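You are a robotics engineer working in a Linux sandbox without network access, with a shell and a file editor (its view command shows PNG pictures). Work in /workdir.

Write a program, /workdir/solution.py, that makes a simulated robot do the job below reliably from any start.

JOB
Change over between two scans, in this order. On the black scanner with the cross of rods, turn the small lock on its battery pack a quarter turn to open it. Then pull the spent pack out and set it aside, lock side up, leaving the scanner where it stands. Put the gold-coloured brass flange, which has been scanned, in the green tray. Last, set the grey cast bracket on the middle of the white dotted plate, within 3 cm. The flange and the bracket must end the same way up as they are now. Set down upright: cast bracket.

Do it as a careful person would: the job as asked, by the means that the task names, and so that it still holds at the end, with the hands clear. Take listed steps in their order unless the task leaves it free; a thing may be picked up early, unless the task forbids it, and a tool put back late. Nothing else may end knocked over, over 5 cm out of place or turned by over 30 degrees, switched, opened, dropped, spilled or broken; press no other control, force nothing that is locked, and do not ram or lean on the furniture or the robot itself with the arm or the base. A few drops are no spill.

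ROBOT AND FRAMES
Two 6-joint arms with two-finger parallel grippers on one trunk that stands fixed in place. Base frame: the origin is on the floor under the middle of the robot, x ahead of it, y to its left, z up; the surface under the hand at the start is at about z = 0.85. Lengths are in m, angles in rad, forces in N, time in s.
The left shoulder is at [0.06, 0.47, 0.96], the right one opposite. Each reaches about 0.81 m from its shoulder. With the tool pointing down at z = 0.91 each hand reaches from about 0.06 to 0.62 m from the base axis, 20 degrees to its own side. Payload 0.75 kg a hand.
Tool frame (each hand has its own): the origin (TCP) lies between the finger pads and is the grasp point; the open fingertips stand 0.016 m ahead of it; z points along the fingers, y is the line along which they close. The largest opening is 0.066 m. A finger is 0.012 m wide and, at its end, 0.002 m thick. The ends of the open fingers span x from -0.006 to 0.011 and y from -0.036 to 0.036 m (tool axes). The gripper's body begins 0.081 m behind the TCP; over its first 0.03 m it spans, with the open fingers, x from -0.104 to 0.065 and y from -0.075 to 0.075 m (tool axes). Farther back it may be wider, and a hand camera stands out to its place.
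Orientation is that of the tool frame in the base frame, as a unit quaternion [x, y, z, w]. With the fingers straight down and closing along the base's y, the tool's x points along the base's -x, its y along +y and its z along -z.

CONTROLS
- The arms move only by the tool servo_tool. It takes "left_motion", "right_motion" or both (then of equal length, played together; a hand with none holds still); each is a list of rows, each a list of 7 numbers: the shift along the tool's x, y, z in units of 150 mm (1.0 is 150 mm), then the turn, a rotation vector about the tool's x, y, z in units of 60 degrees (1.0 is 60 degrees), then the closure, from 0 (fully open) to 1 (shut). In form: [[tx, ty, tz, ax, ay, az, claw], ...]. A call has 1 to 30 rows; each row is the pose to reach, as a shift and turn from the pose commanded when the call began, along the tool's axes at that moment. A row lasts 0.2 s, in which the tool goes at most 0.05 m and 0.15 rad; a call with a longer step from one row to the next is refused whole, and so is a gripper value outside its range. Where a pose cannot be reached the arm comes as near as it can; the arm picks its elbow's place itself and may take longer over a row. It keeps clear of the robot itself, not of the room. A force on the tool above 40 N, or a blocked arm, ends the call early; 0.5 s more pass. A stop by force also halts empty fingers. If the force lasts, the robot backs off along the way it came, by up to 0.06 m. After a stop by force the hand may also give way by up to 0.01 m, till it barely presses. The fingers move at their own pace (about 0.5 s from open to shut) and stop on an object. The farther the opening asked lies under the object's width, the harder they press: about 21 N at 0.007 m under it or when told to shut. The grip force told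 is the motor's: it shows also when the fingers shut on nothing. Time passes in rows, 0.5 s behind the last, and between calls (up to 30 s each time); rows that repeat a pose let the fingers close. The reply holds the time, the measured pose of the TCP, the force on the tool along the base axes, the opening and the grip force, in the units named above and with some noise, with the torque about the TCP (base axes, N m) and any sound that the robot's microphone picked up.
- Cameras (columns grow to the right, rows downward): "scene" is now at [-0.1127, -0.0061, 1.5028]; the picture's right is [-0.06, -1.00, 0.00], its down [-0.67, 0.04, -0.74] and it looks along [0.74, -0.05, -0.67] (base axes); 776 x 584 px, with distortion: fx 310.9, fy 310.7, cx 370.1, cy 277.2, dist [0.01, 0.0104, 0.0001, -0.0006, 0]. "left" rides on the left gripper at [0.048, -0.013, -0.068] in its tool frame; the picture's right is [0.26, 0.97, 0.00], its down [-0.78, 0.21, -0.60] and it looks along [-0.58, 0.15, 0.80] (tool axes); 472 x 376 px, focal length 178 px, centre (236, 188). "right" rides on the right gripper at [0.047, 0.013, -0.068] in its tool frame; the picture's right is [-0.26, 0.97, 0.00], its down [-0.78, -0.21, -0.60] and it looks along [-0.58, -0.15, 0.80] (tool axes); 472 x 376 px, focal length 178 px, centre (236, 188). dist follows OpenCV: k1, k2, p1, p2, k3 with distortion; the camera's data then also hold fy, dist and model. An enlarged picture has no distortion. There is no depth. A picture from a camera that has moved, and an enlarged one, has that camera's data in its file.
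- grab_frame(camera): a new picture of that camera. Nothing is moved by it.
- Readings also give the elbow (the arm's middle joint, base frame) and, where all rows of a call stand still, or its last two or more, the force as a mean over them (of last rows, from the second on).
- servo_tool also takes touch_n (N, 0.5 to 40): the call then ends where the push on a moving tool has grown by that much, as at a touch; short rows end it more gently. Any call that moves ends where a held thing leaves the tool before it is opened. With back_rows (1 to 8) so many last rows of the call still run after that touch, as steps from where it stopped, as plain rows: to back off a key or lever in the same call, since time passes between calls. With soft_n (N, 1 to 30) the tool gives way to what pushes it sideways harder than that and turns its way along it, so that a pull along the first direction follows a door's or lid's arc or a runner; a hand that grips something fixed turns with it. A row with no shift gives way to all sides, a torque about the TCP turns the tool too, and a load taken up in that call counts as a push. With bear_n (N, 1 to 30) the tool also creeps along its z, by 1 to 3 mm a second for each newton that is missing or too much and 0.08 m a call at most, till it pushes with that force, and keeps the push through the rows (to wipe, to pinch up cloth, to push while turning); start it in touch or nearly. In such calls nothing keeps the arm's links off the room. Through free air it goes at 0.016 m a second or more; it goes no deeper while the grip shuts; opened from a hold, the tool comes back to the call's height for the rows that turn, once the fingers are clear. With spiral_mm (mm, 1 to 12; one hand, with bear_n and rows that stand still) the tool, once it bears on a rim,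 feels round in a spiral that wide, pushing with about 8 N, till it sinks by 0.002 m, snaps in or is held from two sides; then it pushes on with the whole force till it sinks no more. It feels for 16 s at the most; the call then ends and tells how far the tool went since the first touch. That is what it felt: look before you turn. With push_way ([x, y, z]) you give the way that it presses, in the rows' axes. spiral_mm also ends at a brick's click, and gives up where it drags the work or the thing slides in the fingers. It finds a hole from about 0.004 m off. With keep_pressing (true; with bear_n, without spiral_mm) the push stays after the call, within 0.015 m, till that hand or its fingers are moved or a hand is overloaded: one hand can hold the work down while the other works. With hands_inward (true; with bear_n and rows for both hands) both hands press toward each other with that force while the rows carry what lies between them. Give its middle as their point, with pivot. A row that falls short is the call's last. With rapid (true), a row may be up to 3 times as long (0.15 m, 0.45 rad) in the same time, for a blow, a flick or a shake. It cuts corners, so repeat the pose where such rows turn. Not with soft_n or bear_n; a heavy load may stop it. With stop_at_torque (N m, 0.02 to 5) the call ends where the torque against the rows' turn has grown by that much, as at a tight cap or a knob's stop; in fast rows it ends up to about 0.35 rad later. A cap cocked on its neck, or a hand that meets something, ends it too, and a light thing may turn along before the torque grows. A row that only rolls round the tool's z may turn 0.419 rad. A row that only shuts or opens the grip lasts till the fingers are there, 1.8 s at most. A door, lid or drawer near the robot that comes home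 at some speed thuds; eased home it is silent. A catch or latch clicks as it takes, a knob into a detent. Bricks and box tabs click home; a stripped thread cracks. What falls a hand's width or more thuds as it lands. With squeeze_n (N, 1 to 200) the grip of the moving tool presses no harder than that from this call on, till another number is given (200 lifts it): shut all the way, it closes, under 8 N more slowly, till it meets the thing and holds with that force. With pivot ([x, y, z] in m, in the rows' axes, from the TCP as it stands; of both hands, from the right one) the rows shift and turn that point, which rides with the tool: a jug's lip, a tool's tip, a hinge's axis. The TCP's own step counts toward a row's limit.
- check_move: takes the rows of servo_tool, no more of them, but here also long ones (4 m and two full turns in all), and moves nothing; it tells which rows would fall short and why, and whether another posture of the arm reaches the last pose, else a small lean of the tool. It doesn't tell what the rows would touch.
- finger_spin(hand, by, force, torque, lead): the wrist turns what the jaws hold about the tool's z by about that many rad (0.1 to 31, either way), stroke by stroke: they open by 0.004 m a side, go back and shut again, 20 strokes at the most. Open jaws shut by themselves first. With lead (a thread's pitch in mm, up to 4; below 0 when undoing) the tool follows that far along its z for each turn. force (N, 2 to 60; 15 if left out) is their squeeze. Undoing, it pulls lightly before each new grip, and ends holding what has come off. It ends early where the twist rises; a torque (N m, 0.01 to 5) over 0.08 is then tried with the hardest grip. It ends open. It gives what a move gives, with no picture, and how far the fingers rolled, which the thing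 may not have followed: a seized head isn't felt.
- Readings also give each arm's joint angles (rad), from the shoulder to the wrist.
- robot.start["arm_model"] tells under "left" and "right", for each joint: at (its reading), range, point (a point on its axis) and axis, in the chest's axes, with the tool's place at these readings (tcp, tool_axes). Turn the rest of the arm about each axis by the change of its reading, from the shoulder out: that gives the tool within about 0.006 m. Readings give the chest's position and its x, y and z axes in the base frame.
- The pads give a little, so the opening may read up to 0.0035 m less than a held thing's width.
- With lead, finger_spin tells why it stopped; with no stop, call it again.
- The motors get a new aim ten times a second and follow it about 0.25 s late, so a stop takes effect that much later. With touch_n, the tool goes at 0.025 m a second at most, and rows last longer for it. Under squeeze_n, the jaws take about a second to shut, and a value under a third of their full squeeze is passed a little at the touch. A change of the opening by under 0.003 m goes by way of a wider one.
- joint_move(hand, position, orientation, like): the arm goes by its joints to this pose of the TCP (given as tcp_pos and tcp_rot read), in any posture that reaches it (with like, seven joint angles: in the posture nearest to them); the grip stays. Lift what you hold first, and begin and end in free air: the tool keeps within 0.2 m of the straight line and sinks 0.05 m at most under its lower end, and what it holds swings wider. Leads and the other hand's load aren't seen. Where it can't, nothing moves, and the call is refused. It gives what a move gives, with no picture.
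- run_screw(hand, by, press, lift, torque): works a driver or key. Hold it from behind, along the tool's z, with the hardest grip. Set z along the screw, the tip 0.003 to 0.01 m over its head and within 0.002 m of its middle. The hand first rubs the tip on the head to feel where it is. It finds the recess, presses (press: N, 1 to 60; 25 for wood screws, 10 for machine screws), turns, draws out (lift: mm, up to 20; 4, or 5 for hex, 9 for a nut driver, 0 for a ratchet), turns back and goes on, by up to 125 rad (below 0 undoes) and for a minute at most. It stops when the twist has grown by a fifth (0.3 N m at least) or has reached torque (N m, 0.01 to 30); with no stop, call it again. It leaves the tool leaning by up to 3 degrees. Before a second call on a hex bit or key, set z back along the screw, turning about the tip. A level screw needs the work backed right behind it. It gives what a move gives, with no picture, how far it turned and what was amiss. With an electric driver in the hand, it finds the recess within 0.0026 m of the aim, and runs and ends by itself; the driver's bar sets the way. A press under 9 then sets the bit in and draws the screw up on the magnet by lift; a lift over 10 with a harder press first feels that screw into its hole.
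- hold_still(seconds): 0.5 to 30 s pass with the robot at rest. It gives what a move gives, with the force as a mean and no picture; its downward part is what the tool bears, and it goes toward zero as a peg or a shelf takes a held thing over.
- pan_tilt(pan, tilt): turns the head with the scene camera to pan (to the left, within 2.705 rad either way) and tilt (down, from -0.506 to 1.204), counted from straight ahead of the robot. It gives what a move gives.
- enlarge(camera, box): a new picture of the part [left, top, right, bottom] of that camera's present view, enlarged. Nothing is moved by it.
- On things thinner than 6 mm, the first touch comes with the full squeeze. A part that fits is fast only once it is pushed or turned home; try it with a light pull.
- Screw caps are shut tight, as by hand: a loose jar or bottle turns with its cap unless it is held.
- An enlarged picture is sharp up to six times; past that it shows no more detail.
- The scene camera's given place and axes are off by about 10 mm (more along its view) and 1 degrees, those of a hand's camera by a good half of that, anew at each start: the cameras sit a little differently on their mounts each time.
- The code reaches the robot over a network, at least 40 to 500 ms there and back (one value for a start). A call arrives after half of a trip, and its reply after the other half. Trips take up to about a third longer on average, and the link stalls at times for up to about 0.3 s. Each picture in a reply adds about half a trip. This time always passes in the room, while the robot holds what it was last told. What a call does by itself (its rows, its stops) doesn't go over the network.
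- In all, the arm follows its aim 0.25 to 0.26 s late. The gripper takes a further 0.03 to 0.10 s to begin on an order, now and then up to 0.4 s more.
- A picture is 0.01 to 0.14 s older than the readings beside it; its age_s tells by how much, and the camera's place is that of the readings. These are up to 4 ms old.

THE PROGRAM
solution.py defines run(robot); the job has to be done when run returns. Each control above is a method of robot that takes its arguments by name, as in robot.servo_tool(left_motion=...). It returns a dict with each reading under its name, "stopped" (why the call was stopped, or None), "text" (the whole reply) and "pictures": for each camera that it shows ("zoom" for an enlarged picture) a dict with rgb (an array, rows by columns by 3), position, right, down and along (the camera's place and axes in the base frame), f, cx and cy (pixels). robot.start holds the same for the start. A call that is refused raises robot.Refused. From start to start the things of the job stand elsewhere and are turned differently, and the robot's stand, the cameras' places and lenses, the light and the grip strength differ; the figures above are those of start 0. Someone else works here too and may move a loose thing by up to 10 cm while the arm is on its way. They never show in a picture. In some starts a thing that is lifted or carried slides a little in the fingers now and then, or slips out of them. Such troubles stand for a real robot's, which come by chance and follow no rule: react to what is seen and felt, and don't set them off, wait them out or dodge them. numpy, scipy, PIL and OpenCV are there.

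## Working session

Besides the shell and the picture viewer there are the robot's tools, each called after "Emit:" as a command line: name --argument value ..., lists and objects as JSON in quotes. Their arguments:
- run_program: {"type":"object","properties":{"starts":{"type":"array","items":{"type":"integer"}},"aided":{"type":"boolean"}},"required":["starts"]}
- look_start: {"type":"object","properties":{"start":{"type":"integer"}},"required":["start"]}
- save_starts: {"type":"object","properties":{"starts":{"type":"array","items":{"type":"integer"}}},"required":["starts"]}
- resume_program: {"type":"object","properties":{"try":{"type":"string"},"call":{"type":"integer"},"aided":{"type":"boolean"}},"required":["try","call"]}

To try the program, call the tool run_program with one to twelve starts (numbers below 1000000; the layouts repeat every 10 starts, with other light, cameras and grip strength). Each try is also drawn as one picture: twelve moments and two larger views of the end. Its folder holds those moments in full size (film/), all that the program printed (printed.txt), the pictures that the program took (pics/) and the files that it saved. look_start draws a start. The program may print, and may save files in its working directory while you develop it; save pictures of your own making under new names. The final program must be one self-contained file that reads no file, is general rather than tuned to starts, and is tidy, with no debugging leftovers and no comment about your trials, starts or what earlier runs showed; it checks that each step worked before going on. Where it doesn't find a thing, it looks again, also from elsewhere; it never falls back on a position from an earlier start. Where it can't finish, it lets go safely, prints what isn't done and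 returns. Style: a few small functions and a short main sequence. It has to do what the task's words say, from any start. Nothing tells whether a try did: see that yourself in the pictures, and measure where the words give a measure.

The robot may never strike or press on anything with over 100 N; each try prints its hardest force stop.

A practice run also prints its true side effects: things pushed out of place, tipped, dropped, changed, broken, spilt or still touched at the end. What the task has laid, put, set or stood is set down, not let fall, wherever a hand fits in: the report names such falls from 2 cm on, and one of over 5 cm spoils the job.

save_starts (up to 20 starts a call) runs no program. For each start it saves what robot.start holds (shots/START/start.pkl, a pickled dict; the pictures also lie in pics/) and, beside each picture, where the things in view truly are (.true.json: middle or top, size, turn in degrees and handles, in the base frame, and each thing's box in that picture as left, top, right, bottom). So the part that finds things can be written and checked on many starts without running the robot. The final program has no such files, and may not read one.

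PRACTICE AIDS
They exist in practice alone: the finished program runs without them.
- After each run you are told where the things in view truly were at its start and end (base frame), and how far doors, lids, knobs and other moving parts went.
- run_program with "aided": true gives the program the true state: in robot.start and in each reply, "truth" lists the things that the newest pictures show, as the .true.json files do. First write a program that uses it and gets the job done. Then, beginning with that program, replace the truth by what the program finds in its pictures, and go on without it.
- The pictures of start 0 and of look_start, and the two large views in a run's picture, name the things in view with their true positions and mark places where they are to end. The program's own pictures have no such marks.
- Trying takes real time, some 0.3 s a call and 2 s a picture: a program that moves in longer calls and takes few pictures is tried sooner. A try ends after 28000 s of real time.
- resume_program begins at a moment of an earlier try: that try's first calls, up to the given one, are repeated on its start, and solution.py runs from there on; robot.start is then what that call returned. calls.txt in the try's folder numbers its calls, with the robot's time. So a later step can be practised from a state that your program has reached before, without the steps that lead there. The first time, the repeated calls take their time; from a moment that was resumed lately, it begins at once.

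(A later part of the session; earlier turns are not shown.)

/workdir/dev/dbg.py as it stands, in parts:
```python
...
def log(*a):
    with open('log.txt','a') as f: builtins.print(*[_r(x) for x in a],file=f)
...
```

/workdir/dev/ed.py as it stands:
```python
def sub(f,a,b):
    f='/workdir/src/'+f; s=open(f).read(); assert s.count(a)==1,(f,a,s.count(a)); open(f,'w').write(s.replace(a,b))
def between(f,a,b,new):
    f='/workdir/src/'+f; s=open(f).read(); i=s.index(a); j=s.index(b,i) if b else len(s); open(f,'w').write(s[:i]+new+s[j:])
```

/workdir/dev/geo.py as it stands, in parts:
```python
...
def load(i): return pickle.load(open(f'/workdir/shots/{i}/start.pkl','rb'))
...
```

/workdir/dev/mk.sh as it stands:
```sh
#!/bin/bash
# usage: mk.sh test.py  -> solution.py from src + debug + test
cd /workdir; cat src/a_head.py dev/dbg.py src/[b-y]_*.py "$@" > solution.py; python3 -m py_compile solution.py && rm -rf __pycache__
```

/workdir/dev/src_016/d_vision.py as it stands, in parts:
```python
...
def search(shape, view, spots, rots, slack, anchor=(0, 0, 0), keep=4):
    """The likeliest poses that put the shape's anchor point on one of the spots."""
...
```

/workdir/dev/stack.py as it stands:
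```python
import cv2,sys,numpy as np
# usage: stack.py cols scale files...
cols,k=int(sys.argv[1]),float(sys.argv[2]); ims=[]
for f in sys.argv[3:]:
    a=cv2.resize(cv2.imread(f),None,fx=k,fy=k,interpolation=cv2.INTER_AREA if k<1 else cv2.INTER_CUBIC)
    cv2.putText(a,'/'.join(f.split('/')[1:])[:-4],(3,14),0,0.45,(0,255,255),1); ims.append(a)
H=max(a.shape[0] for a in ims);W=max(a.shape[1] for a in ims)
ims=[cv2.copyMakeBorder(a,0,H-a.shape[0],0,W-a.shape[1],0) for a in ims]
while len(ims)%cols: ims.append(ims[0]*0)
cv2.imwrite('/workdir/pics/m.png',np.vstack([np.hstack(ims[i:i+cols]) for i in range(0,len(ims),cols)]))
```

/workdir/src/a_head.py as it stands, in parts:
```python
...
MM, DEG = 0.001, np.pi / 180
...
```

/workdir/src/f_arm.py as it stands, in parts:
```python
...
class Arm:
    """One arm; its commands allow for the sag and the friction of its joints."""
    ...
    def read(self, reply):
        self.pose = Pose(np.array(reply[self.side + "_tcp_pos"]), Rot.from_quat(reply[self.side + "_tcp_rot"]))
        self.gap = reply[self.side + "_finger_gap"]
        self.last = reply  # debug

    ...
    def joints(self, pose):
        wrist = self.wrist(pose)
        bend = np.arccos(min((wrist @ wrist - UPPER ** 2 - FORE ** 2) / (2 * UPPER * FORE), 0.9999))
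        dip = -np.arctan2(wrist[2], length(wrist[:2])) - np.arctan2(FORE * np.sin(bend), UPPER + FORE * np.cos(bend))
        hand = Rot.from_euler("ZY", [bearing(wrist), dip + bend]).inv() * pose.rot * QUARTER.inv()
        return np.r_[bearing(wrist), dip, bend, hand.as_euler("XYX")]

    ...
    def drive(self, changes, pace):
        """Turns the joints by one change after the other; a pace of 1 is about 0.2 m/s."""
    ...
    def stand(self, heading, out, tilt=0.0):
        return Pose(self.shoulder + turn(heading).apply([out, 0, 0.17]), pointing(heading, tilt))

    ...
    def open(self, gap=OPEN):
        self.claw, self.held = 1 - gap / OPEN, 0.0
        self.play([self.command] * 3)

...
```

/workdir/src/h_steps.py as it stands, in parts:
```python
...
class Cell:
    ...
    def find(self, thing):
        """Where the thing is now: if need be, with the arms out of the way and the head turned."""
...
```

Emit:
run_program --starts '[50,51,52,53,54,55,56,57,58,59]'

```text
start 50: the simulator could not run this start; take another

start 51: the program crashed; ended at 64 s after 25 calls; force stops 0; side effects: none; picture: runs/017_start51/film.png
truly, at the start (base frame, m): scanner battery lock middle [0.604, 0.372, 0.992], turned to 0.0 degrees (shut 0.0, open 90.0); laser scanner middle [0.6, 0.332, 0.939], turned -6.0 degrees; brass flange middle [0.54, -0.09, 0.886], turned 0.0 degrees; pass tray top [0.383, 0.128, 0.854], turned 9.0 degrees; cast bracket middle [0.33, -0.141, 0.882], turned -63.0 degrees; calibration plate middle [0.54, -0.09, 0.858], turned 0.0 degrees; upright monitor middle [0.54, 0.662, 1.185], turned -1.0 degrees; parts tray middle [0.383, 0.128, 0.872], turned 9.0 degrees
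truly, at the end (base frame, m): scanner battery lock middle [0.604, 0.372, 0.992], turned to 0.0 degrees (shut 0.0, open 90.0); laser scanner middle [0.6, 0.332, 0.939], turned -6.0 degrees; brass flange middle [0.54, -0.09, 0.886], turned 0.0 degrees; pass tray top [0.383, 0.128, 0.854], turned 9.0 degrees; cast bracket middle [0.33, -0.141, 0.882], turned -63.0 degrees; calibration plate middle [0.54, -0.09, 0.858], turned 0.0 degrees; battery pack middle [0.605, 0.383, 0.971], turned -6.0 degrees; upright monitor middle [0.54, 0.662, 1.185], turned -1.0 degrees; parts tray middle [0.383, 0.128, 0.872], turned 9.0 degrees
truly, parts that move: scanner battery lock turns from 0 (shut) to 90 (open) degrees: 0 at the start, 0 to 0 on the way, 0 at the end; scan button slides from 0 (shut) to 3 (open) mm: -0 at the start, -0 to -0 on the way, -0 at the end; clear button slides from 0 (shut) to 3 (open) mm: -0 at the start, -0 to -0 on the way, -0 at the end; print button slides from 0 (shut) to 3 (open) mm: -0 at the start, -0 to -0 on the way, -0 at the end; mode dial turns from -55 (shut) to 55 (open) degrees: -55 at the start, -55 to -55 on the way, -55 at the end; light button slides from 0 (shut) to 3 (open) mm: -0 at the start, -0 to -0 on the way, -0 at the end
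Traceback (most recent call last):
  File "solution.py", line 1010, in run
    steps[0][0](cell)
    ~~~~~~~~~~~^^^^^^
  File "solution.py", line 862, in open_lock
    scanner, (_, _, option) = approach(cell, SCANNER, plan)
                              ~~~~~~~~^^^^^^^^^^^^^^^^^^^^^
  File "solution.py", line 819, in approach
    seen = cell.glance(thing)
  File "solution.py", line 778, in glance
    pose = last and self.head.find(thing, [np.r_[last.pos[:2], level]] + [last.pos] * (abs(last.pos[2] - level) > 0.04), 0.14, last)
                                                                         ~~~~~~~~~~~^~~~~~~~~~~~~~~~~~~~~~~~~~~~~~~~~~~
TypeError: can't multiply sequence by non-int of type 'numpy.bool'

start 52: the program crashed; ended at 58 s after 24 calls; force stops 0; side effects: none; picture: runs/017_start52/film.png
truly, at the start (base frame, m): scanner battery lock middle [0.614, 0.343, 0.992], turned to 0.0 degrees (shut 0.0, open 90.0); laser scanner middle [0.653, 0.334, 0.939], turned 78.0 degrees; brass flange middle [0.54, -0.19, 0.886], turned 0.0 degrees; pass tray top [0.418, 0.056, 0.854], turned 5.0 degrees; cast bracket middle [0.365, -0.224, 0.882], turned 61.0 degrees; calibration plate middle [0.54, -0.19, 0.858], turned 0.0 degrees; upright monitor middle [0.54, 0.561, 1.185], turned 0.0 degrees; parts tray middle [0.418, 0.056, 0.872], turned 5.0 degrees
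truly, at the end (base frame, m): scanner battery lock middle [0.614, 0.343, 0.992], turned to 0.0 degrees (shut 0.0, open 90.0); laser scanner middle [0.653, 0.334, 0.939], turned 78.0 degrees; brass flange middle [0.54, -0.19, 0.886], turned 0.0 degrees; pass tray top [0.418, 0.056, 0.854], turned 5.0 degrees; cast bracket middle [0.365, -0.224, 0.882], turned 61.0 degrees; calibration plate middle [0.54, -0.19, 0.858], turned 0.0 degrees; battery pack middle [0.603, 0.345, 0.971], turned 78.0 degrees; upright monitor middle [0.54, 0.561, 1.185], turned 0.0 degrees; parts tray middle [0.418, 0.056, 0.872], turned 5.0 degrees
truly, parts that move: scanner battery lock turns from 0 (shut) to 90 (open) degrees: 0 at the start, 0 to 0 on the way, 0 at the end; clear button slides from 0 (shut) to 3 (open) mm: -0 at the start, -0 to -0 on the way, -0 at the end; scan button slides from 0 (shut) to 3 (open) mm: -0 at the start, -0 to -0 on the way, -0 at the end
Traceback (most recent call last):
  File "solution.py", line 1010, in run
    steps[0][0](cell)
    ~~~~~~~~~~~^^^^^^
  File "solution.py", line 862, in open_lock
    scanner, (_, _, option) = approach(cell, SCANNER, plan)
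                              ~~~~~~~~^^^^^^^^^^^^^^^^^^^^^
  File "solution.py", line 819, in approach
    seen = cell.glance(thing)
  File "solution.py", line 778, in glance
    pose = last and self.head.find(thing, [np.r_[last.pos[:2], level]] + [last.pos] * (abs(last.pos[2] - level) > 0.04), 0.14, last)
                                                                         ~~~~~~~~~~~^~~~~~~~~~~~~~~~~~~~~~~~~~~~~~~~~~~
TypeError: can't multiply sequence by non-int of type 'numpy.bool'

start 53: the program crashed; ended at 57 s after 24 calls; force stops 0; side effects: none; picture: runs/017_start53/film.png
truly, at the start (base frame, m): scanner battery lock middle [0.586, 0.345, 0.992], turned to 0.0 degrees (shut 0.0, open 90.0); laser scanner middle [0.616, 0.32, 0.939], turned 49.0 degrees; brass flange middle [0.54, -0.09, 0.886], turned 0.0 degrees; pass tray top [0.503, 0.097, 0.854], turned -177.0 degrees; cast bracket middle [0.374, -0.142, 0.882], turned -66.0 degrees; calibration plate middle [0.54, -0.09, 0.858], turned 0.0 degrees; upright monitor middle [0.54, 0.661, 1.185], turned 0.0 degrees; parts tray middle [0.503, 0.097, 0.872], turned -177.0 degrees
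truly, at the end (base frame, m): scanner battery lock middle [0.586, 0.345, 0.992], turned to 0.0 degrees (shut 0.0, open 90.0); laser scanner middle [0.616, 0.32, 0.939], turned 49.0 degrees; brass flange middle [0.54, -0.09, 0.886], turned 0.0 degrees; pass tray top [0.503, 0.097, 0.854], turned -177.0 degrees; cast bracket middle [0.374, -0.142, 0.882], turned -66.0 degrees; calibration plate middle [0.54, -0.09, 0.858], turned 0.0 degrees; battery pack middle [0.578, 0.353, 0.971], turned 49.0 degrees; upright monitor middle [0.54, 0.661, 1.185], turned 0.0 degrees; parts tray middle [0.503, 0.097, 0.872], turned -177.0 degrees
truly, parts that move: scanner battery lock turns from 0 (shut) to 90 (open) degrees: 0 at the start, 0 to 0 on the way, 0 at the end; print button slides from 0 (shut) to 3 (open) mm: -0 at the start, -0 to -0 on the way, -0 at the end; mode dial turns from -55 (shut) to 55 (open) degrees: -55 at the start, -55 to -55 on the way, -55 at the end; light button slides from 0 (shut) to 3 (open) mm: -0 at the start, -0 to -0 on the way, -0 at the end; scan button slides from 0 (shut) to 3 (open) mm: -0 at the start, -0 to -0 on the way, -0 at the end; clear button slides from 0 (shut) to 3 (open) mm: -0 at the start, -0 to -0 on the way, -0 at the end
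Traceback (most recent call last):
  File "solution.py", line 1010, in run
    steps[0][0](cell)
    ~~~~~~~~~~~^^^^^^
  File "solution.py", line 862, in open_lock
    scanner, (_, _, option) = approach(cell, SCANNER, plan)
                              ~~~~~~~~^^^^^^^^^^^^^^^^^^^^^
  File "solution.py", line 819, in approach
    seen = cell.glance(thing)
  File "solution.py", line 778, in glance
    pose = last and self.head.find(thing, [np.r_[last.pos[:2], level]] + [last.pos] * (abs(last.pos[2] - level) > 0.04), 0.14, last)
                                                                         ~~~~~~~~~~~^~~~~~~~~~~~~~~~~~~~~~~~~~~~~~~~~~~
TypeError: can't multiply sequence by non-int of type 'numpy.bool'

start 54: the program crashed; ended at 52 s after 23 calls; force stops 0; side effects: none; picture: runs/017_start54/film.png
truly, at the start (base frame, m): scanner battery lock middle [0.589, 0.229, 0.992], turned to 0.0 degrees (shut 0.0, open 90.0); laser scanner middle [0.611, 0.196, 0.939], turned 33.0 degrees; brass flange middle [0.54, -0.19, 0.886], turned 0.0 degrees; pass tray top [0.366, -0.058, 0.854], turned -97.0 degrees; cast bracket middle [0.356, -0.239, 0.882], turned -91.0 degrees; calibration plate middle [0.54, -0.19, 0.858], turned 0.0 degrees; parts tray middle [0.366, -0.058, 0.872], turned -97.0 degrees; upright monitor middle [0.54, 0.561, 1.185], turned 0.0 degrees
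truly, at the end (base frame, m): scanner battery lock middle [0.589, 0.229, 0.992], turned to 0.0 degrees (shut 0.0, open 90.0); laser scanner middle [0.611, 0.196, 0.939], turned 33.0 degrees; brass flange middle [0.54, -0.19, 0.886], turned 0.0 degrees; pass tray top [0.366, -0.058, 0.854], turned -97.0 degrees; cast bracket middle [0.356, -0.239, 0.882], turned -91.0 degrees; calibration plate middle [0.54, -0.19, 0.858], turned 0.0 degrees; battery pack middle [0.583, 0.238, 0.971], turned 33.0 degrees; upright monitor middle [0.54, 0.561, 1.185], turned 0.0 degrees; parts tray middle [0.366, -0.058, 0.872], turned -97.0 degrees
truly, parts that move: scanner battery lock turns from 0 (shut) to 90 (open) degrees: 0 at the start, 0 to 0 on the way, 0 at the end; scan button slides from 0 (shut) to 3 (open) mm: -0 at the start, -0 to -0 on the way, -0 at the end; clear button slides from 0 (shut) to 3 (open) mm: -0 at the start, -0 to -0 on the way, -0 at the end
Traceback (most recent call last):
  File "solution.py", line 1010, in run
    steps[0][0](cell)
    ~~~~~~~~~~~^^^^^^
  File "solution.py", line 862, in open_lock
    scanner, (_, _, option) = approach(cell, SCANNER, plan)
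                              ~~~~~~~~^^^^^^^^^^^^^^^^^^^^^
  File "solution.py", line 819, in approach
    seen = cell.glance(thing)
  File "solution.py", line 778, in glance
    pose = last and self.head.find(thing, [np.r_[last.pos[:2], level]] + [last.pos] * (abs(last.pos[2] - level) > 0.04), 0.14, last)
                                                                         ~~~~~~~~~~~^~~~~~~~~~~~~~~~~~~~~~~~~~~~~~~~~~~
TypeError: can't multiply sequence by non-int of type 'numpy.bool'

start 55: the program ran to its end; ended at 50 s after 14 calls; force stops 5, the hardest at 40 N; side effects: none; picture: runs/017_start55/film.png
truly, at the start (base frame, m): scanner battery lock middle [0.617, 0.201, 0.992], turned to 0.0 degrees (shut 0.0, open 90.0); laser scanner middle [0.656, 0.209, 0.939], turned 102.0 degrees; brass flange middle [0.54, -0.19, 0.886], turned 0.0 degrees; pass tray top [0.375, 0.005, 0.854], turned -107.0 degrees; cast bracket middle [0.333, -0.206, 0.882], turned 116.0 degrees; calibration plate middle [0.54, -0.19, 0.858], turned 0.0 degrees; upright monitor middle [0.54, 0.561, 1.185], turned 0.0 degrees; parts tray middle [0.375, 0.005, 0.872], turned -107.0 degrees
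truly, at the end (base frame, m): scanner battery lock middle [0.617, 0.201, 0.992], turned to 0.0 degrees (shut 0.0, open 90.0); laser scanner middle [0.656, 0.209, 0.939], turned 102.0 degrees; brass flange middle [0.54, -0.19, 0.886], turned 0.0 degrees; pass tray top [0.375, 0.005, 0.854], turned -107.0 degrees; cast bracket middle [0.333, -0.206, 0.882], turned 116.0 degrees; calibration plate middle [0.54, -0.19, 0.858], turned 0.0 degrees; upright monitor middle [0.54, 0.561, 1.185], turned 0.0 degrees
truly, parts that move: scanner battery lock turns from 0 (shut) to 90 (open) degrees: 0 at the start, 0 to 0 on the way, 0 at the end
Stopped, as the left arm is held up. Not done: getting ready, opening the lock, setting the pack aside, putting the flange in the tray, setting the bracket on the plate.

start 56: the program crashed; ended at 62 s after 23 calls; force stops 0; side effects: none; picture: runs/017_start56/film.png
truly, at the start (base frame, m): scanner battery lock middle [0.669, 0.354, 0.992], turned to 0.0 degrees (shut 0.0, open 90.0); laser scanner middle [0.709, 0.354, 0.939], turned 90.0 degrees; brass flange middle [0.59, -0.14, 0.886], turned 0.0 degrees; pass tray top [0.622, 0.075, 0.854], turned 143.0 degrees; cast bracket middle [0.448, -0.246, 0.882], turned 148.0 degrees; calibration plate middle [0.59, -0.14, 0.858], turned 0.0 degrees; upright monitor middle [0.59, 0.611, 1.185], turned 0.0 degrees
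truly, at the end (base frame, m): scanner battery lock middle [0.669, 0.354, 0.992], turned to 0.0 degrees (shut 0.0, open 90.0); laser scanner middle [0.709, 0.354, 0.939], turned 90.0 degrees; brass flange middle [0.59, -0.14, 0.886], turned 0.0 degrees; pass tray top [0.622, 0.075, 0.854], turned 143.0 degrees; cast bracket middle [0.448, -0.246, 0.882], turned 148.0 degrees; calibration plate middle [0.59, -0.14, 0.858], turned 0.0 degrees; battery pack middle [0.658, 0.354, 0.971], turned 90.0 degrees; upright monitor middle [0.59, 0.611, 1.185], turned 0.0 degrees; parts tray middle [0.622, 0.075, 0.872], turned 143.0 degrees
truly, parts that move: scanner battery lock turns from 0 (shut) to 90 (open) degrees: 0 at the start, 0 to 0 on the way, 0 at the end; scan button slides from 0 (shut) to 3 (open) mm: -0 at the start, -0 to -0 on the way, -0 at the end; clear button slides from 0 (shut) to 3 (open) mm: -0 at the start, -0 to -0 on the way, -0 at the end
Traceback (most recent call last):
  File "solution.py", line 1010, in run
    steps[0][0](cell)
    ~~~~~~~~~~~^^^^^^
  File "solution.py", line 862, in open_lock
    scanner, (_, _, option) = approach(cell, SCANNER, plan)
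                              ~~~~~~~~^^^^^^^^^^^^^^^^^^^^^
  File "solution.py", line 819, in approach
    seen = cell.glance(thing)
  File "solution.py", line 778, in glance
    pose = last and self.head.find(thing, [np.r_[last.pos[:2], level]] + [last.pos] * (abs(last.pos[2] - level) > 0.04), 0.14, last)
                                                                         ~~~~~~~~~~~^~~~~~~~~~~~~~~~~~~~~~~~~~~~~~~~~~~
TypeError: can't multiply sequence by non-int of type 'numpy.bool'

start 57: the program crashed; ended at 51 s after 23 calls; force stops 0; side effects: none; picture: runs/017_start57/film.png
truly, at the start (base frame, m): scanner battery lock middle [0.712, 0.226, 0.992], turned to 0.0 degrees (shut 0.0, open 90.0); laser scanner middle [0.752, 0.229, 0.939], turned 95.0 degrees; brass flange middle [0.54, -0.29, 0.886], turned 0.0 degrees; pass tray top [0.525, -0.045, 0.854], turned -34.0 degrees; cast bracket middle [0.339, -0.253, 0.882], turned 84.0 degrees; calibration plate middle [0.54, -0.29, 0.858], turned 0.0 degrees; upright monitor middle [0.539, 0.463, 1.185], turned -2.0 degrees; parts tray middle [0.525, -0.045, 0.872], turned -34.0 degrees
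truly, at the end (base frame, m): scanner battery lock middle [0.712, 0.226, 0.992], turned to 0.0 degrees (shut 0.0, open 90.0); laser scanner middle [0.752, 0.229, 0.939], turned 95.0 degrees; brass flange middle [0.54, -0.29, 0.886], turned 0.0 degrees; pass tray top [0.525, -0.045, 0.854], turned -34.0 degrees; cast bracket middle [0.339, -0.253, 0.882], turned 84.0 degrees; calibration plate middle [0.54, -0.29, 0.858], turned 0.0 degrees; battery pack middle [0.701, 0.225, 0.971], turned 95.0 degrees; upright monitor middle [0.539, 0.463, 1.185], turned -2.0 degrees; parts tray middle [0.525, -0.045, 0.872], turned -34.0 degrees
truly, parts that move: scanner battery lock turns from 0 (shut) to 90 (open) degrees: 0 at the start, 0 to 0 on the way, 0 at the end
Traceback (most recent call last):
  File "solution.py", line 1010, in run
    steps[0][0](cell)
    ~~~~~~~~~~~^^^^^^
  File "solution.py", line 862, in open_lock
    scanner, (_, _, option) = approach(cell, SCANNER, plan)
                              ~~~~~~~~^^^^^^^^^^^^^^^^^^^^^
  File "solution.py", line 819, in approach
    seen = cell.glance(thing)
  File "solution.py", line 778, in glance
    pose = last and self.head.find(thing, [np.r_[last.pos[:2], level]] + [last.pos] * (abs(last.pos[2] - level) > 0.04), 0.14, last)
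                                                                         ~~~~~~~~~~~^~~~~~~~~~~~~~~~~~~~~~~~~~~~~~~~~~~
TypeError: can't multiply sequence by non-int of type 'numpy.bool'

start 58: the program crashed; ended at 63 s after 24 calls; force stops 0; side effects: none; picture: runs/017_start58/film.png
truly, at the start (base frame, m): scanner battery lock middle [0.576, 0.33, 0.992], turned to 0.0 degrees (shut 0.0, open 90.0); laser scanner middle [0.603, 0.3, 0.939], turned 43.0 degrees; brass flange middle [0.54, -0.19, 0.886], turned 0.0 degrees; pass tray top [0.564, 0.017, 0.854], turned -116.0 degrees; cast bracket middle [0.33, -0.32, 0.882], turned 12.0 degrees; calibration plate middle [0.54, -0.19, 0.858], turned 0.0 degrees; upright monitor middle [0.54, 0.561, 1.185], turned 0.0 degrees; parts tray middle [0.564, 0.017, 0.872], turned -116.0 degrees
truly, at the end (base frame, m): scanner battery lock middle [0.576, 0.33, 0.992], turned to 0.0 degrees (shut 0.0, open 90.0); laser scanner middle [0.603, 0.3, 0.939], turned 43.0 degrees; brass flange middle [0.54, -0.19, 0.886], turned 0.0 degrees; pass tray top [0.564, 0.017, 0.854], turned -116.0 degrees; cast bracket middle [0.33, -0.32, 0.882], turned 12.0 degrees; calibration plate middle [0.54, -0.19, 0.858], turned 0.0 degrees; battery pack middle [0.569, 0.338, 0.971], turned 43.0 degrees; upright monitor middle [0.54, 0.561, 1.185], turned 0.0 degrees; parts tray middle [0.564, 0.017, 0.872], turned -116.0 degrees
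truly, parts that move: scanner battery lock turns from 0 (shut) to 90 (open) degrees: 0 at the start, 0 to 0 on the way, 0 at the end; clear button slides from 0 (shut) to 3 (open) mm: -0 at the start, -0 to -0 on the way, -0 at the end; scan button slides from 0 (shut) to 3 (open) mm: -0 at the start, -0 to -0 on the way, -0 at the end
Traceback (most recent call last):
  File "solution.py", line 1010, in run
    steps[0][0](cell)
    ~~~~~~~~~~~^^^^^^
  File "solution.py", line 862, in open_lock
    scanner, (_, _, option) = approach(cell, SCANNER, plan)
                              ~~~~~~~~^^^^^^^^^^^^^^^^^^^^^
  File "solution.py", line 819, in approach
    seen = cell.glance(thing)
  File "solution.py", line 778, in glance
    pose = last and self.head.find(thing, [np.r_[last.pos[:2], level]] + [last.pos] * (abs(last.pos[2] - level) > 0.04), 0.14, last)
                                                                         ~~~~~~~~~~~^~~~~~~~~~~~~~~~~~~~~~~~~~~~~~~~~~~
TypeError: can't multiply sequence by non-int of type 'numpy.bool'

start 59: the program crashed; ended at 53 s after 23 calls; force stops 0; side effects: none; picture: runs/017_start59/film.png
truly, at the start (base frame, m): scanner battery lock middle [0.622, 0.292, 0.992], turned to 0.0 degrees (shut 0.0, open 90.0); laser scanner middle [0.661, 0.284, 0.939], turned 79.0 degrees; brass flange middle [0.54, -0.09, 0.886], turned 0.0 degrees; pass tray top [0.414, 0.144, 0.854], turned 41.0 degrees; cast bracket middle [0.425, -0.195, 0.882], turned -2.0 degrees; calibration plate middle [0.54, -0.09, 0.858], turned 0.0 degrees; upright monitor middle [0.54, 0.661, 1.185], turned 0.0 degrees; parts tray middle [0.414, 0.144, 0.872], turned 41.0 degrees
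truly, at the end (base frame, m): scanner battery lock middle [0.622, 0.292, 0.992], turned to 0.0 degrees (shut 0.0, open 90.0); laser scanner middle [0.661, 0.284, 0.939], turned 79.0 degrees; brass flange middle [0.54, -0.09, 0.886], turned 0.0 degrees; pass tray top [0.414, 0.144, 0.854], turned 41.0 degrees; cast bracket middle [0.425, -0.195, 0.882], turned -2.0 degrees; calibration plate middle [0.54, -0.09, 0.858], turned 0.0 degrees; battery pack middle [0.611, 0.294, 0.971], turned 79.0 degrees; parts tray middle [0.414, 0.144, 0.872], turned 41.0 degrees; upright monitor middle [0.54, 0.661, 1.185], turned 0.0 degrees
truly, parts that move: scanner battery lock turns from 0 (shut) to 90 (open) degrees: 0 at the start, 0 to 0 on the way, 0 at the end; clear button slides from 0 (shut) to 3 (open) mm: -0 at the start, -0 to -0 on the way, -0 at the end; mode dial turns from -55 (shut) to 55 (open) degrees: -55 at the start, -55 to -55 on the way, -55 at the end; scan button slides from 0 (shut) to 3 (open) mm: -0 at the start, -0 to -0 on the way, -0 at the end; print button slides from 0 (shut) to 3 (open) mm: -0 at the start, -0 to -0 on the way, -0 at the end; light button slides from 0 (shut) to 3 (open) mm: -0 at the start, -0 to -0 on the way, -0 at the end
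Traceback (most recent call last):
  File "solution.py", line 1010, in run
    steps[0][0](cell)
    ~~~~~~~~~~~^^^^^^
  File "solution.py", line 862, in open_lock
    scanner, (_, _, option) = approach(cell, SCANNER, plan)
                              ~~~~~~~~^^^^^^^^^^^^^^^^^^^^^
  File "solution.py", line 819, in approach
    seen = cell.glance(thing)
  File "solution.py", line 778, in glance
    pose = last and self.head.find(thing, [np.r_[last.pos[:2], level]] + [last.pos] * (abs(last.pos[2] - level) > 0.04), 0.14, last)
                                                                         ~~~~~~~~~~~^~~~~~~~~~~~~~~~~~~~~~~~~~~~~~~~~~~
TypeError: can't multiply sequence by non-int of type 'numpy.bool'
```

```bash
cd /workdir; cat runs/017_start55/log.txt runs/017_start55/calls.txt; cat runs/017_start55/pics/000_left.json; for s in 51 57; do cat runs/017_start$s/pics/000_left.json; echo; done; for s in 1 2 3 4 6 7 8 9; do grep -h -E "fingers|head" runs/017_start5$s/log.txt | tr '\n' ' '; echo; done
```

```text
===== getting ready 0.0 0.0
STOP stopped in row 10 (left hand): the force on the tool passed its limit at 40 N (the reading [-0.1, 0.7, -0.6] 65.9 [ 348.5  761.1 1152.4] 0.67
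STOP stopped in row 7 (left hand): the arm was blocked; the commanded pose is now the measured  [0.3, 0.9, 1.0] 65.9 [ 378.1  774.5 1141.6] 0.5
STOP stopped in row 18 (left hand): the force on the tool passed its limit at 40 N (the reading [-0.9, -0.5, 0.1] 65.9 [ 354.   761.2 1155.2] 0.63
STOP stopped in row 7 (left hand): the force on the tool passed its limit at 40 N (the readings [-5.2, -3.6, -6.0] 65.9 [ 345.   760.2 1152.3] 0.67
STOP stopped in row 12 (left hand): the force on the tool passed its limit at 40 N (the reading [-2.6, -0.1, -2.8] 65.9 [ 344.9  760.2 1153.7] 0.66
STOP stopped in row 12 (left hand): the force on the tool passed its limit at 40 N (the reading [-15.4, -14.5, -18.3] 65.9 [ 346.6  761.  1157.1] 0.63
1 6.8 s servo_tool
2 9.3 s servo_tool
3 15.9 s servo_tool
4 17.7 s servo_tool
5 24.3 s servo_tool
6 28.2 s servo_tool
7 29.4 s servo_tool
8 31.4 s servo_tool
9 34.2 s servo_tool
10 37.2 s servo_tool
11 38.4 s servo_tool
12 44.9 s servo_tool
13 47.7 s servo_tool
14 50.5 s servo_tool
{"position": [0.35, 0.7813, 1.201], "right": [-0.2608, 0.9654, -0.0052], "down": [0.7807, 0.2141, 0.587], "along": [0.5678, 0.1492, -0.8096], "f": 178.3, "cx": 236.0, "cy": 188.0, "age_s": 0.039}{"position": [0.1617, 0.677, 1.2036], "right": [-0.2575, 0.9663, 0.0049], "down": [0.7745, 0.2033, 0.5991], "along": [0.5779, 0.1581, -0.8006], "f": 178.3, "cx": 236.0, "cy": 188.0, "age_s": 0.07}
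{"position": [0.2148, 0.6295, 1.2016], "right": [-0.2569, 0.9664, 0.0], "down": [0.7727, 0.2054, 0.6006], "along": [0.5805, 0.1543, -0.7995], "f": 178.3, "cx": 236.0, "cy": 188.0, "age_s": 0.029}
fingers left 0.74 fingers right 0.79   head scanner 0.78 [600.4 356.8 972. ] -6.62 
fingers left 0.72 fingers right 0.76   head scanner 0.79 [595.8 331.9 977.5] 77.68 
fingers left 0.75 fingers right 0.8   head scanner 0.73 [578.4 345.2 994.3] 49.75 
fingers left 0.77 fingers right 0.79   head scanner 0.75 [594.3 237.1 991.6] 33.79 
fingers left 0.76 fingers right 0.77   head scanner 0.82 [678.6 342.1 973.3] 89.06 
fingers left 0.68 fingers right 0.77   head scanner 0.85 [ 702.7  228.9 1001.5] 94.87 
fingers left 0.69 fingers right 0.67   head scanner 0.75 [585.1 328.1 976.8] 42.51 
fingers left 0.71 fingers right 0.76   head scanner 0.83 [614.3 280.1 982.4] 78.2 
```

View /workdir/runs/017_start55/film.png

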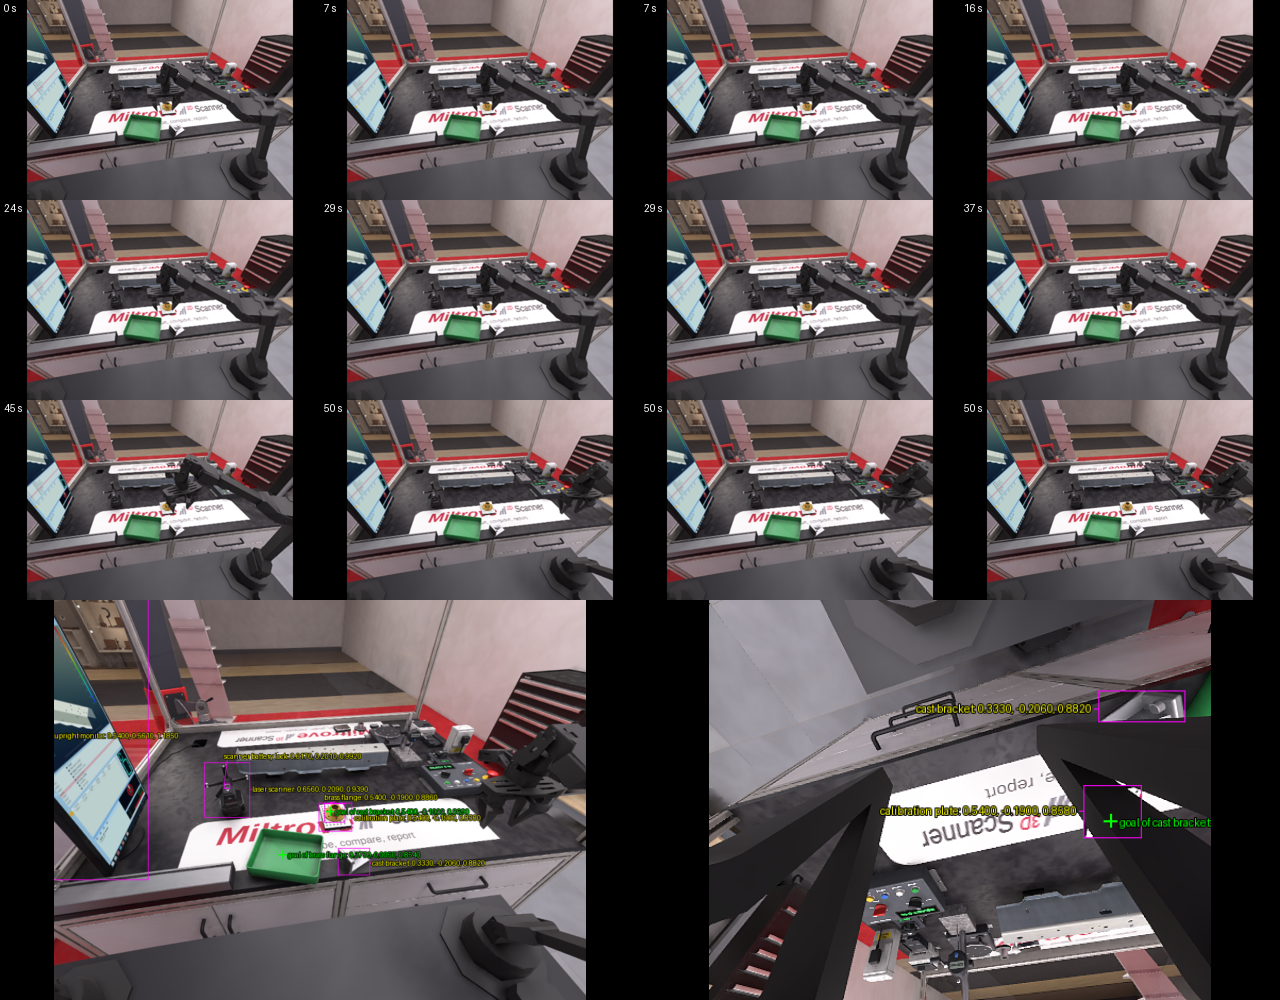

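```bash
cd /workdir; python3 - <<'EOF'
import glob,json,re,numpy as np
seen={}
for f in glob.glob('runs/*/pics/000_left.json')+glob.glob('shots/*/pics/*left.json'):
    if 'true' in f: continue
    n=int(re.search(r'(?:start|shots/)(\d+)',f).group(1)); 
    try: r=json.load(open(f.replace('left','right')))
    except: r={'position':None}
    seen[n]=(json.load(open(f))['position'],r['position'])
for n in sorted(seen,key=lambda n:(n%10,n)): print(n,seen[n])
EOF
cat > dev/test_look.py <<'EOF'

def run(robot):
    a=Arm(robot,'left'); log(robot.start['left_tcp_pos'],robot.start['left_joint angles'],robot.start['left_elbow'], a.joints(a.pose))
    for pan,tilt in ((1.1,0.3),(1.1,-0.1)):
        robot.pan_tilt(pan=pan,tilt=tilt); robot.hold_still(seconds=0.5); robot.grab_frame(camera='scene')
    q=a.joints(a.pose); T=a.joints(a.stand(q[0],0.15))
    for k in range(8):
        stop=a.drive([(T-q)/12],0.5)
        log(k,stop and stop[:80],a.pose.pos/MM,a.last['left_wrist_force'],a.last['left_ft_torque'],a.joints(a.pose).round(2).tolist(),a.last['left_elbow'])
        if stop: break
    robot.pan_tilt(pan=1.1,tilt=0.3); robot.hold_still(seconds=0.5); robot.grab_frame(camera='scene'); robot.grab_frame(camera='left')
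EOF
python3 - <<'EOF'
exec(open('/workdir/dev/ed.py').read())
sub('h_steps.py','''        pose = last and self.head.find(thing, [np.r_[last.pos[:2], level]] + [last.pos] * (abs(last.pos[2] - level) > 0.04), 0.14, last)
''','''        centres = last and [np.r_[last.pos[:2], level]] + ([last.pos] if last.pos[2] > level + 0.04 else [])
        pose = last and self.head.find(thing, centres, 0.14, last)
''')
EOF
dev/mk.sh dev/test_look.py
```

```text
0 ([0.1798, 0.6637, 1.2026], [0.2533, -0.4573, 1.2273])
10 ([0.1794, 0.6642, 1.2023], [0.2246, -0.0873, 1.204])
40 ([0.1789, 0.6629, 1.2314], [0.2534, -0.4575, 1.2274])
1 ([0.1614, 0.6765, 1.2043], [0.2382, -0.0401, 1.2022])
11 ([0.1615, 0.6766, 1.202], [0.2535, -0.4575, 1.227])
21 ([0.1609, 0.6763, 1.2013], [0.2373, -0.045, 1.2026])
31 ([0.1621, 0.6771, 1.2036], [0.2332, -0.0614, 1.2026])
41 ([0.1609, 0.6764, 1.2043], [0.2535, -0.4575, 1.2271])
51 ([0.1617, 0.677, 1.2036], [0.2364, -0.0478, 1.2032])
2 ([0.2444, 0.7351, 1.1997], [0.2341, -0.0588, 1.2034])
12 ([0.2444, 0.7342, 1.2028], [0.2341, -0.0591, 1.2033])
22 ([0.2449, 0.7359, 1.2025], [0.2383, -0.0416, 1.2027])
52 ([0.2441, 0.735, 1.2031], [0.2282, -0.0794, 1.2038])
3 ([0.1682, 0.6721, 1.2024], [0.2371, -0.0478, 1.2032])
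13 ([0.1684, 0.6728, 1.2311], [0.2318, -0.0662, 1.2032])
23 ([0.1688, 0.6723, 1.2024], [0.2379, -0.0421, 1.2031])
53 ([0.1691, 0.6722, 1.2025], [0.2314, -0.0677, 1.2037])
4 ([0.1498, 0.6843, 1.2012], [0.2278, -0.0798, 1.2036])
14 ([0.1499, 0.6841, 1.2015], [0.2269, -0.082, 1.2034])
54 ([0.1495, 0.6848, 1.201], [0.2249, -0.0861, 1.2036])
5 ([0.3496, 0.7814, 1.201], [0.2251, -0.0865, 1.2033])
15 ([0.3499, 0.7817, 1.2031], [0.2272, -0.0805, 1.2034])
25 ([0.3497, 0.7818, 1.2009], [0.2122, -0.1172, 1.2249])
55 ([0.35, 0.7813, 1.201], [0.2254, -0.0854, 1.2035])
6 ([0.1833, 0.6674, 1.1973], [0.2294, -0.0751, 1.2037])
16 ([0.1808, 0.6656, 1.2004], [0.2304, -0.0725, 1.2038])
26 ([0.1822, 0.6673, 1.1983], [0.2345, -0.0572, 1.2035])
36 ([0.1793, 0.6635, 1.2026], [0.2532, -0.4577, 1.2274])
46 ([0.1802, 0.6642, 1.201], [0.2364, -0.0501, 1.2035])
56 ([0.1791, 0.6639, 1.2031], [0.2316, -0.0685, 1.2034])
7 ([0.2186, 0.6345, 1.1965], [0.2148, -0.1113, 1.2326])
27 ([0.2183, 0.6346, 1.1963], [0.2655, -0.1531, 1.2041])
57 ([0.2148, 0.6295, 1.2016], [0.224, -0.0897, 1.2033])
8 ([0.26, 0.7212, 1.2005], [0.2204, -0.0987, 1.2044])
18 ([0.2642, 0.726, 1.1958], [0.232, -0.0644, 1.2034])
28 ([0.2607, 0.7214, 1.2028], [0.2311, -0.0692, 1.2035])
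58 ([0.2593, 0.721, 1.201], [0.2292, -0.0757, 1.2039])
9 ([0.1758, 0.667, 1.2046], [0.2281, -0.0787, 1.204])
19 ([0.1756, 0.6667, 1.2038], [0.2269, -0.082, 1.204])
29 ([0.1754, 0.6661, 1.2014], [0.2281, -0.08, 1.2035])
39 ([0.1746, 0.6655, 1.228], [0.2378, -0.0416, 1.2033])
59 ([0.175, 0.6669, 1.2042], [0.2279, -0.0801, 1.2037])
```

Emit:
run_program --starts '[55]'

```text
start 55: the program ran to its end; ended at 12 s after 13 calls; force stops 1, the hardest at 40 N; side effects: none; picture: runs/018_start55/film.png
truly, at the start (base frame, m): scanner battery lock middle [0.617, 0.201, 0.992], turned to 0.0 degrees (shut 0.0, open 90.0); laser scanner middle [0.656, 0.209, 0.939], turned 102.0 degrees; brass flange middle [0.54, -0.19, 0.886], turned 0.0 degrees; pass tray top [0.375, 0.005, 0.854], turned -107.0 degrees; cast bracket middle [0.333, -0.206, 0.882], turned 116.0 degrees; calibration plate middle [0.54, -0.19, 0.858], turned 0.0 degrees; upright monitor middle [0.54, 0.561, 1.185], turned 0.0 degrees; parts tray middle [0.375, 0.005, 0.872], turned -107.0 degrees
truly, at the end (base frame, m): scanner battery lock middle [0.617, 0.201, 0.992], turned to 0.0 degrees (shut 0.0, open 90.0); laser scanner middle [0.656, 0.209, 0.939], turned 102.0 degrees; brass flange middle [0.54, -0.19, 0.886], turned 0.0 degrees; pass tray top [0.375, 0.005, 0.854], turned -107.0 degrees; cast bracket middle [0.333, -0.206, 0.882], turned 116.0 degrees; calibration plate middle [0.54, -0.19, 0.858], turned 0.0 degrees; upright monitor middle [0.54, 0.561, 1.185], turned 0.0 degrees; parts tray middle [0.375, 0.005, 0.872], turned -107.0 degrees
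truly, parts that move: scanner battery lock turns from 0 (shut) to 90 (open) degrees: 0 at the start, 0 to 0 on the way, 0 at the end
```

```bash
cd /workdir; cat runs/018_start55/log.txt; python3 dev/stack.py 2 1 $(ls runs/018_start55/pics/*_scene.png | tail -3) $(ls runs/018_start55/pics/*_left.png | tail -1)
```

```text
[0.4, 0.79, 1.13] [-0.77, 0.56, 0.0, 0.49, -0.0, 2.11, -0.76] [0.21, 0.62, 1.18] [ 0.8 -0.8  0.3  0.   2.1  0.8]
0 None [ 383.   781.3 1143.2] [21.4, 20.4, 17.9] [-0.26, 0.26, -0.02] [0.77, -0.91, 0.42, 0.0, 2.08, 0.7] [0.19, 0.6, 1.2]
1 None [ 365.2  766.8 1156.8] [18.8, 19.6, 17.2] [-0.3, 0.24, -0.01] [0.77, -1.01, 0.53, 0.0, 2.06, 0.64] [0.18, 0.58, 1.22]
STOP stopped in row 3 (left hand): the force on the tool passed its limit at 40 N (the readings [-16.2, -14.4, -17.2] 65.9 [ 351.   761.7 1162.4] 0.62
2 stopped in row 3 (left hand): the force on the tool passed its limit at 40 N (th [ 351.   761.7 1162.4] [-16.2, -14.4, -17.2] [0.27, -0.18, 0.1] [0.78, -1.08, 0.62, 0.01, 2.04, 0.56] [0.16, 0.57, 1.23]
```

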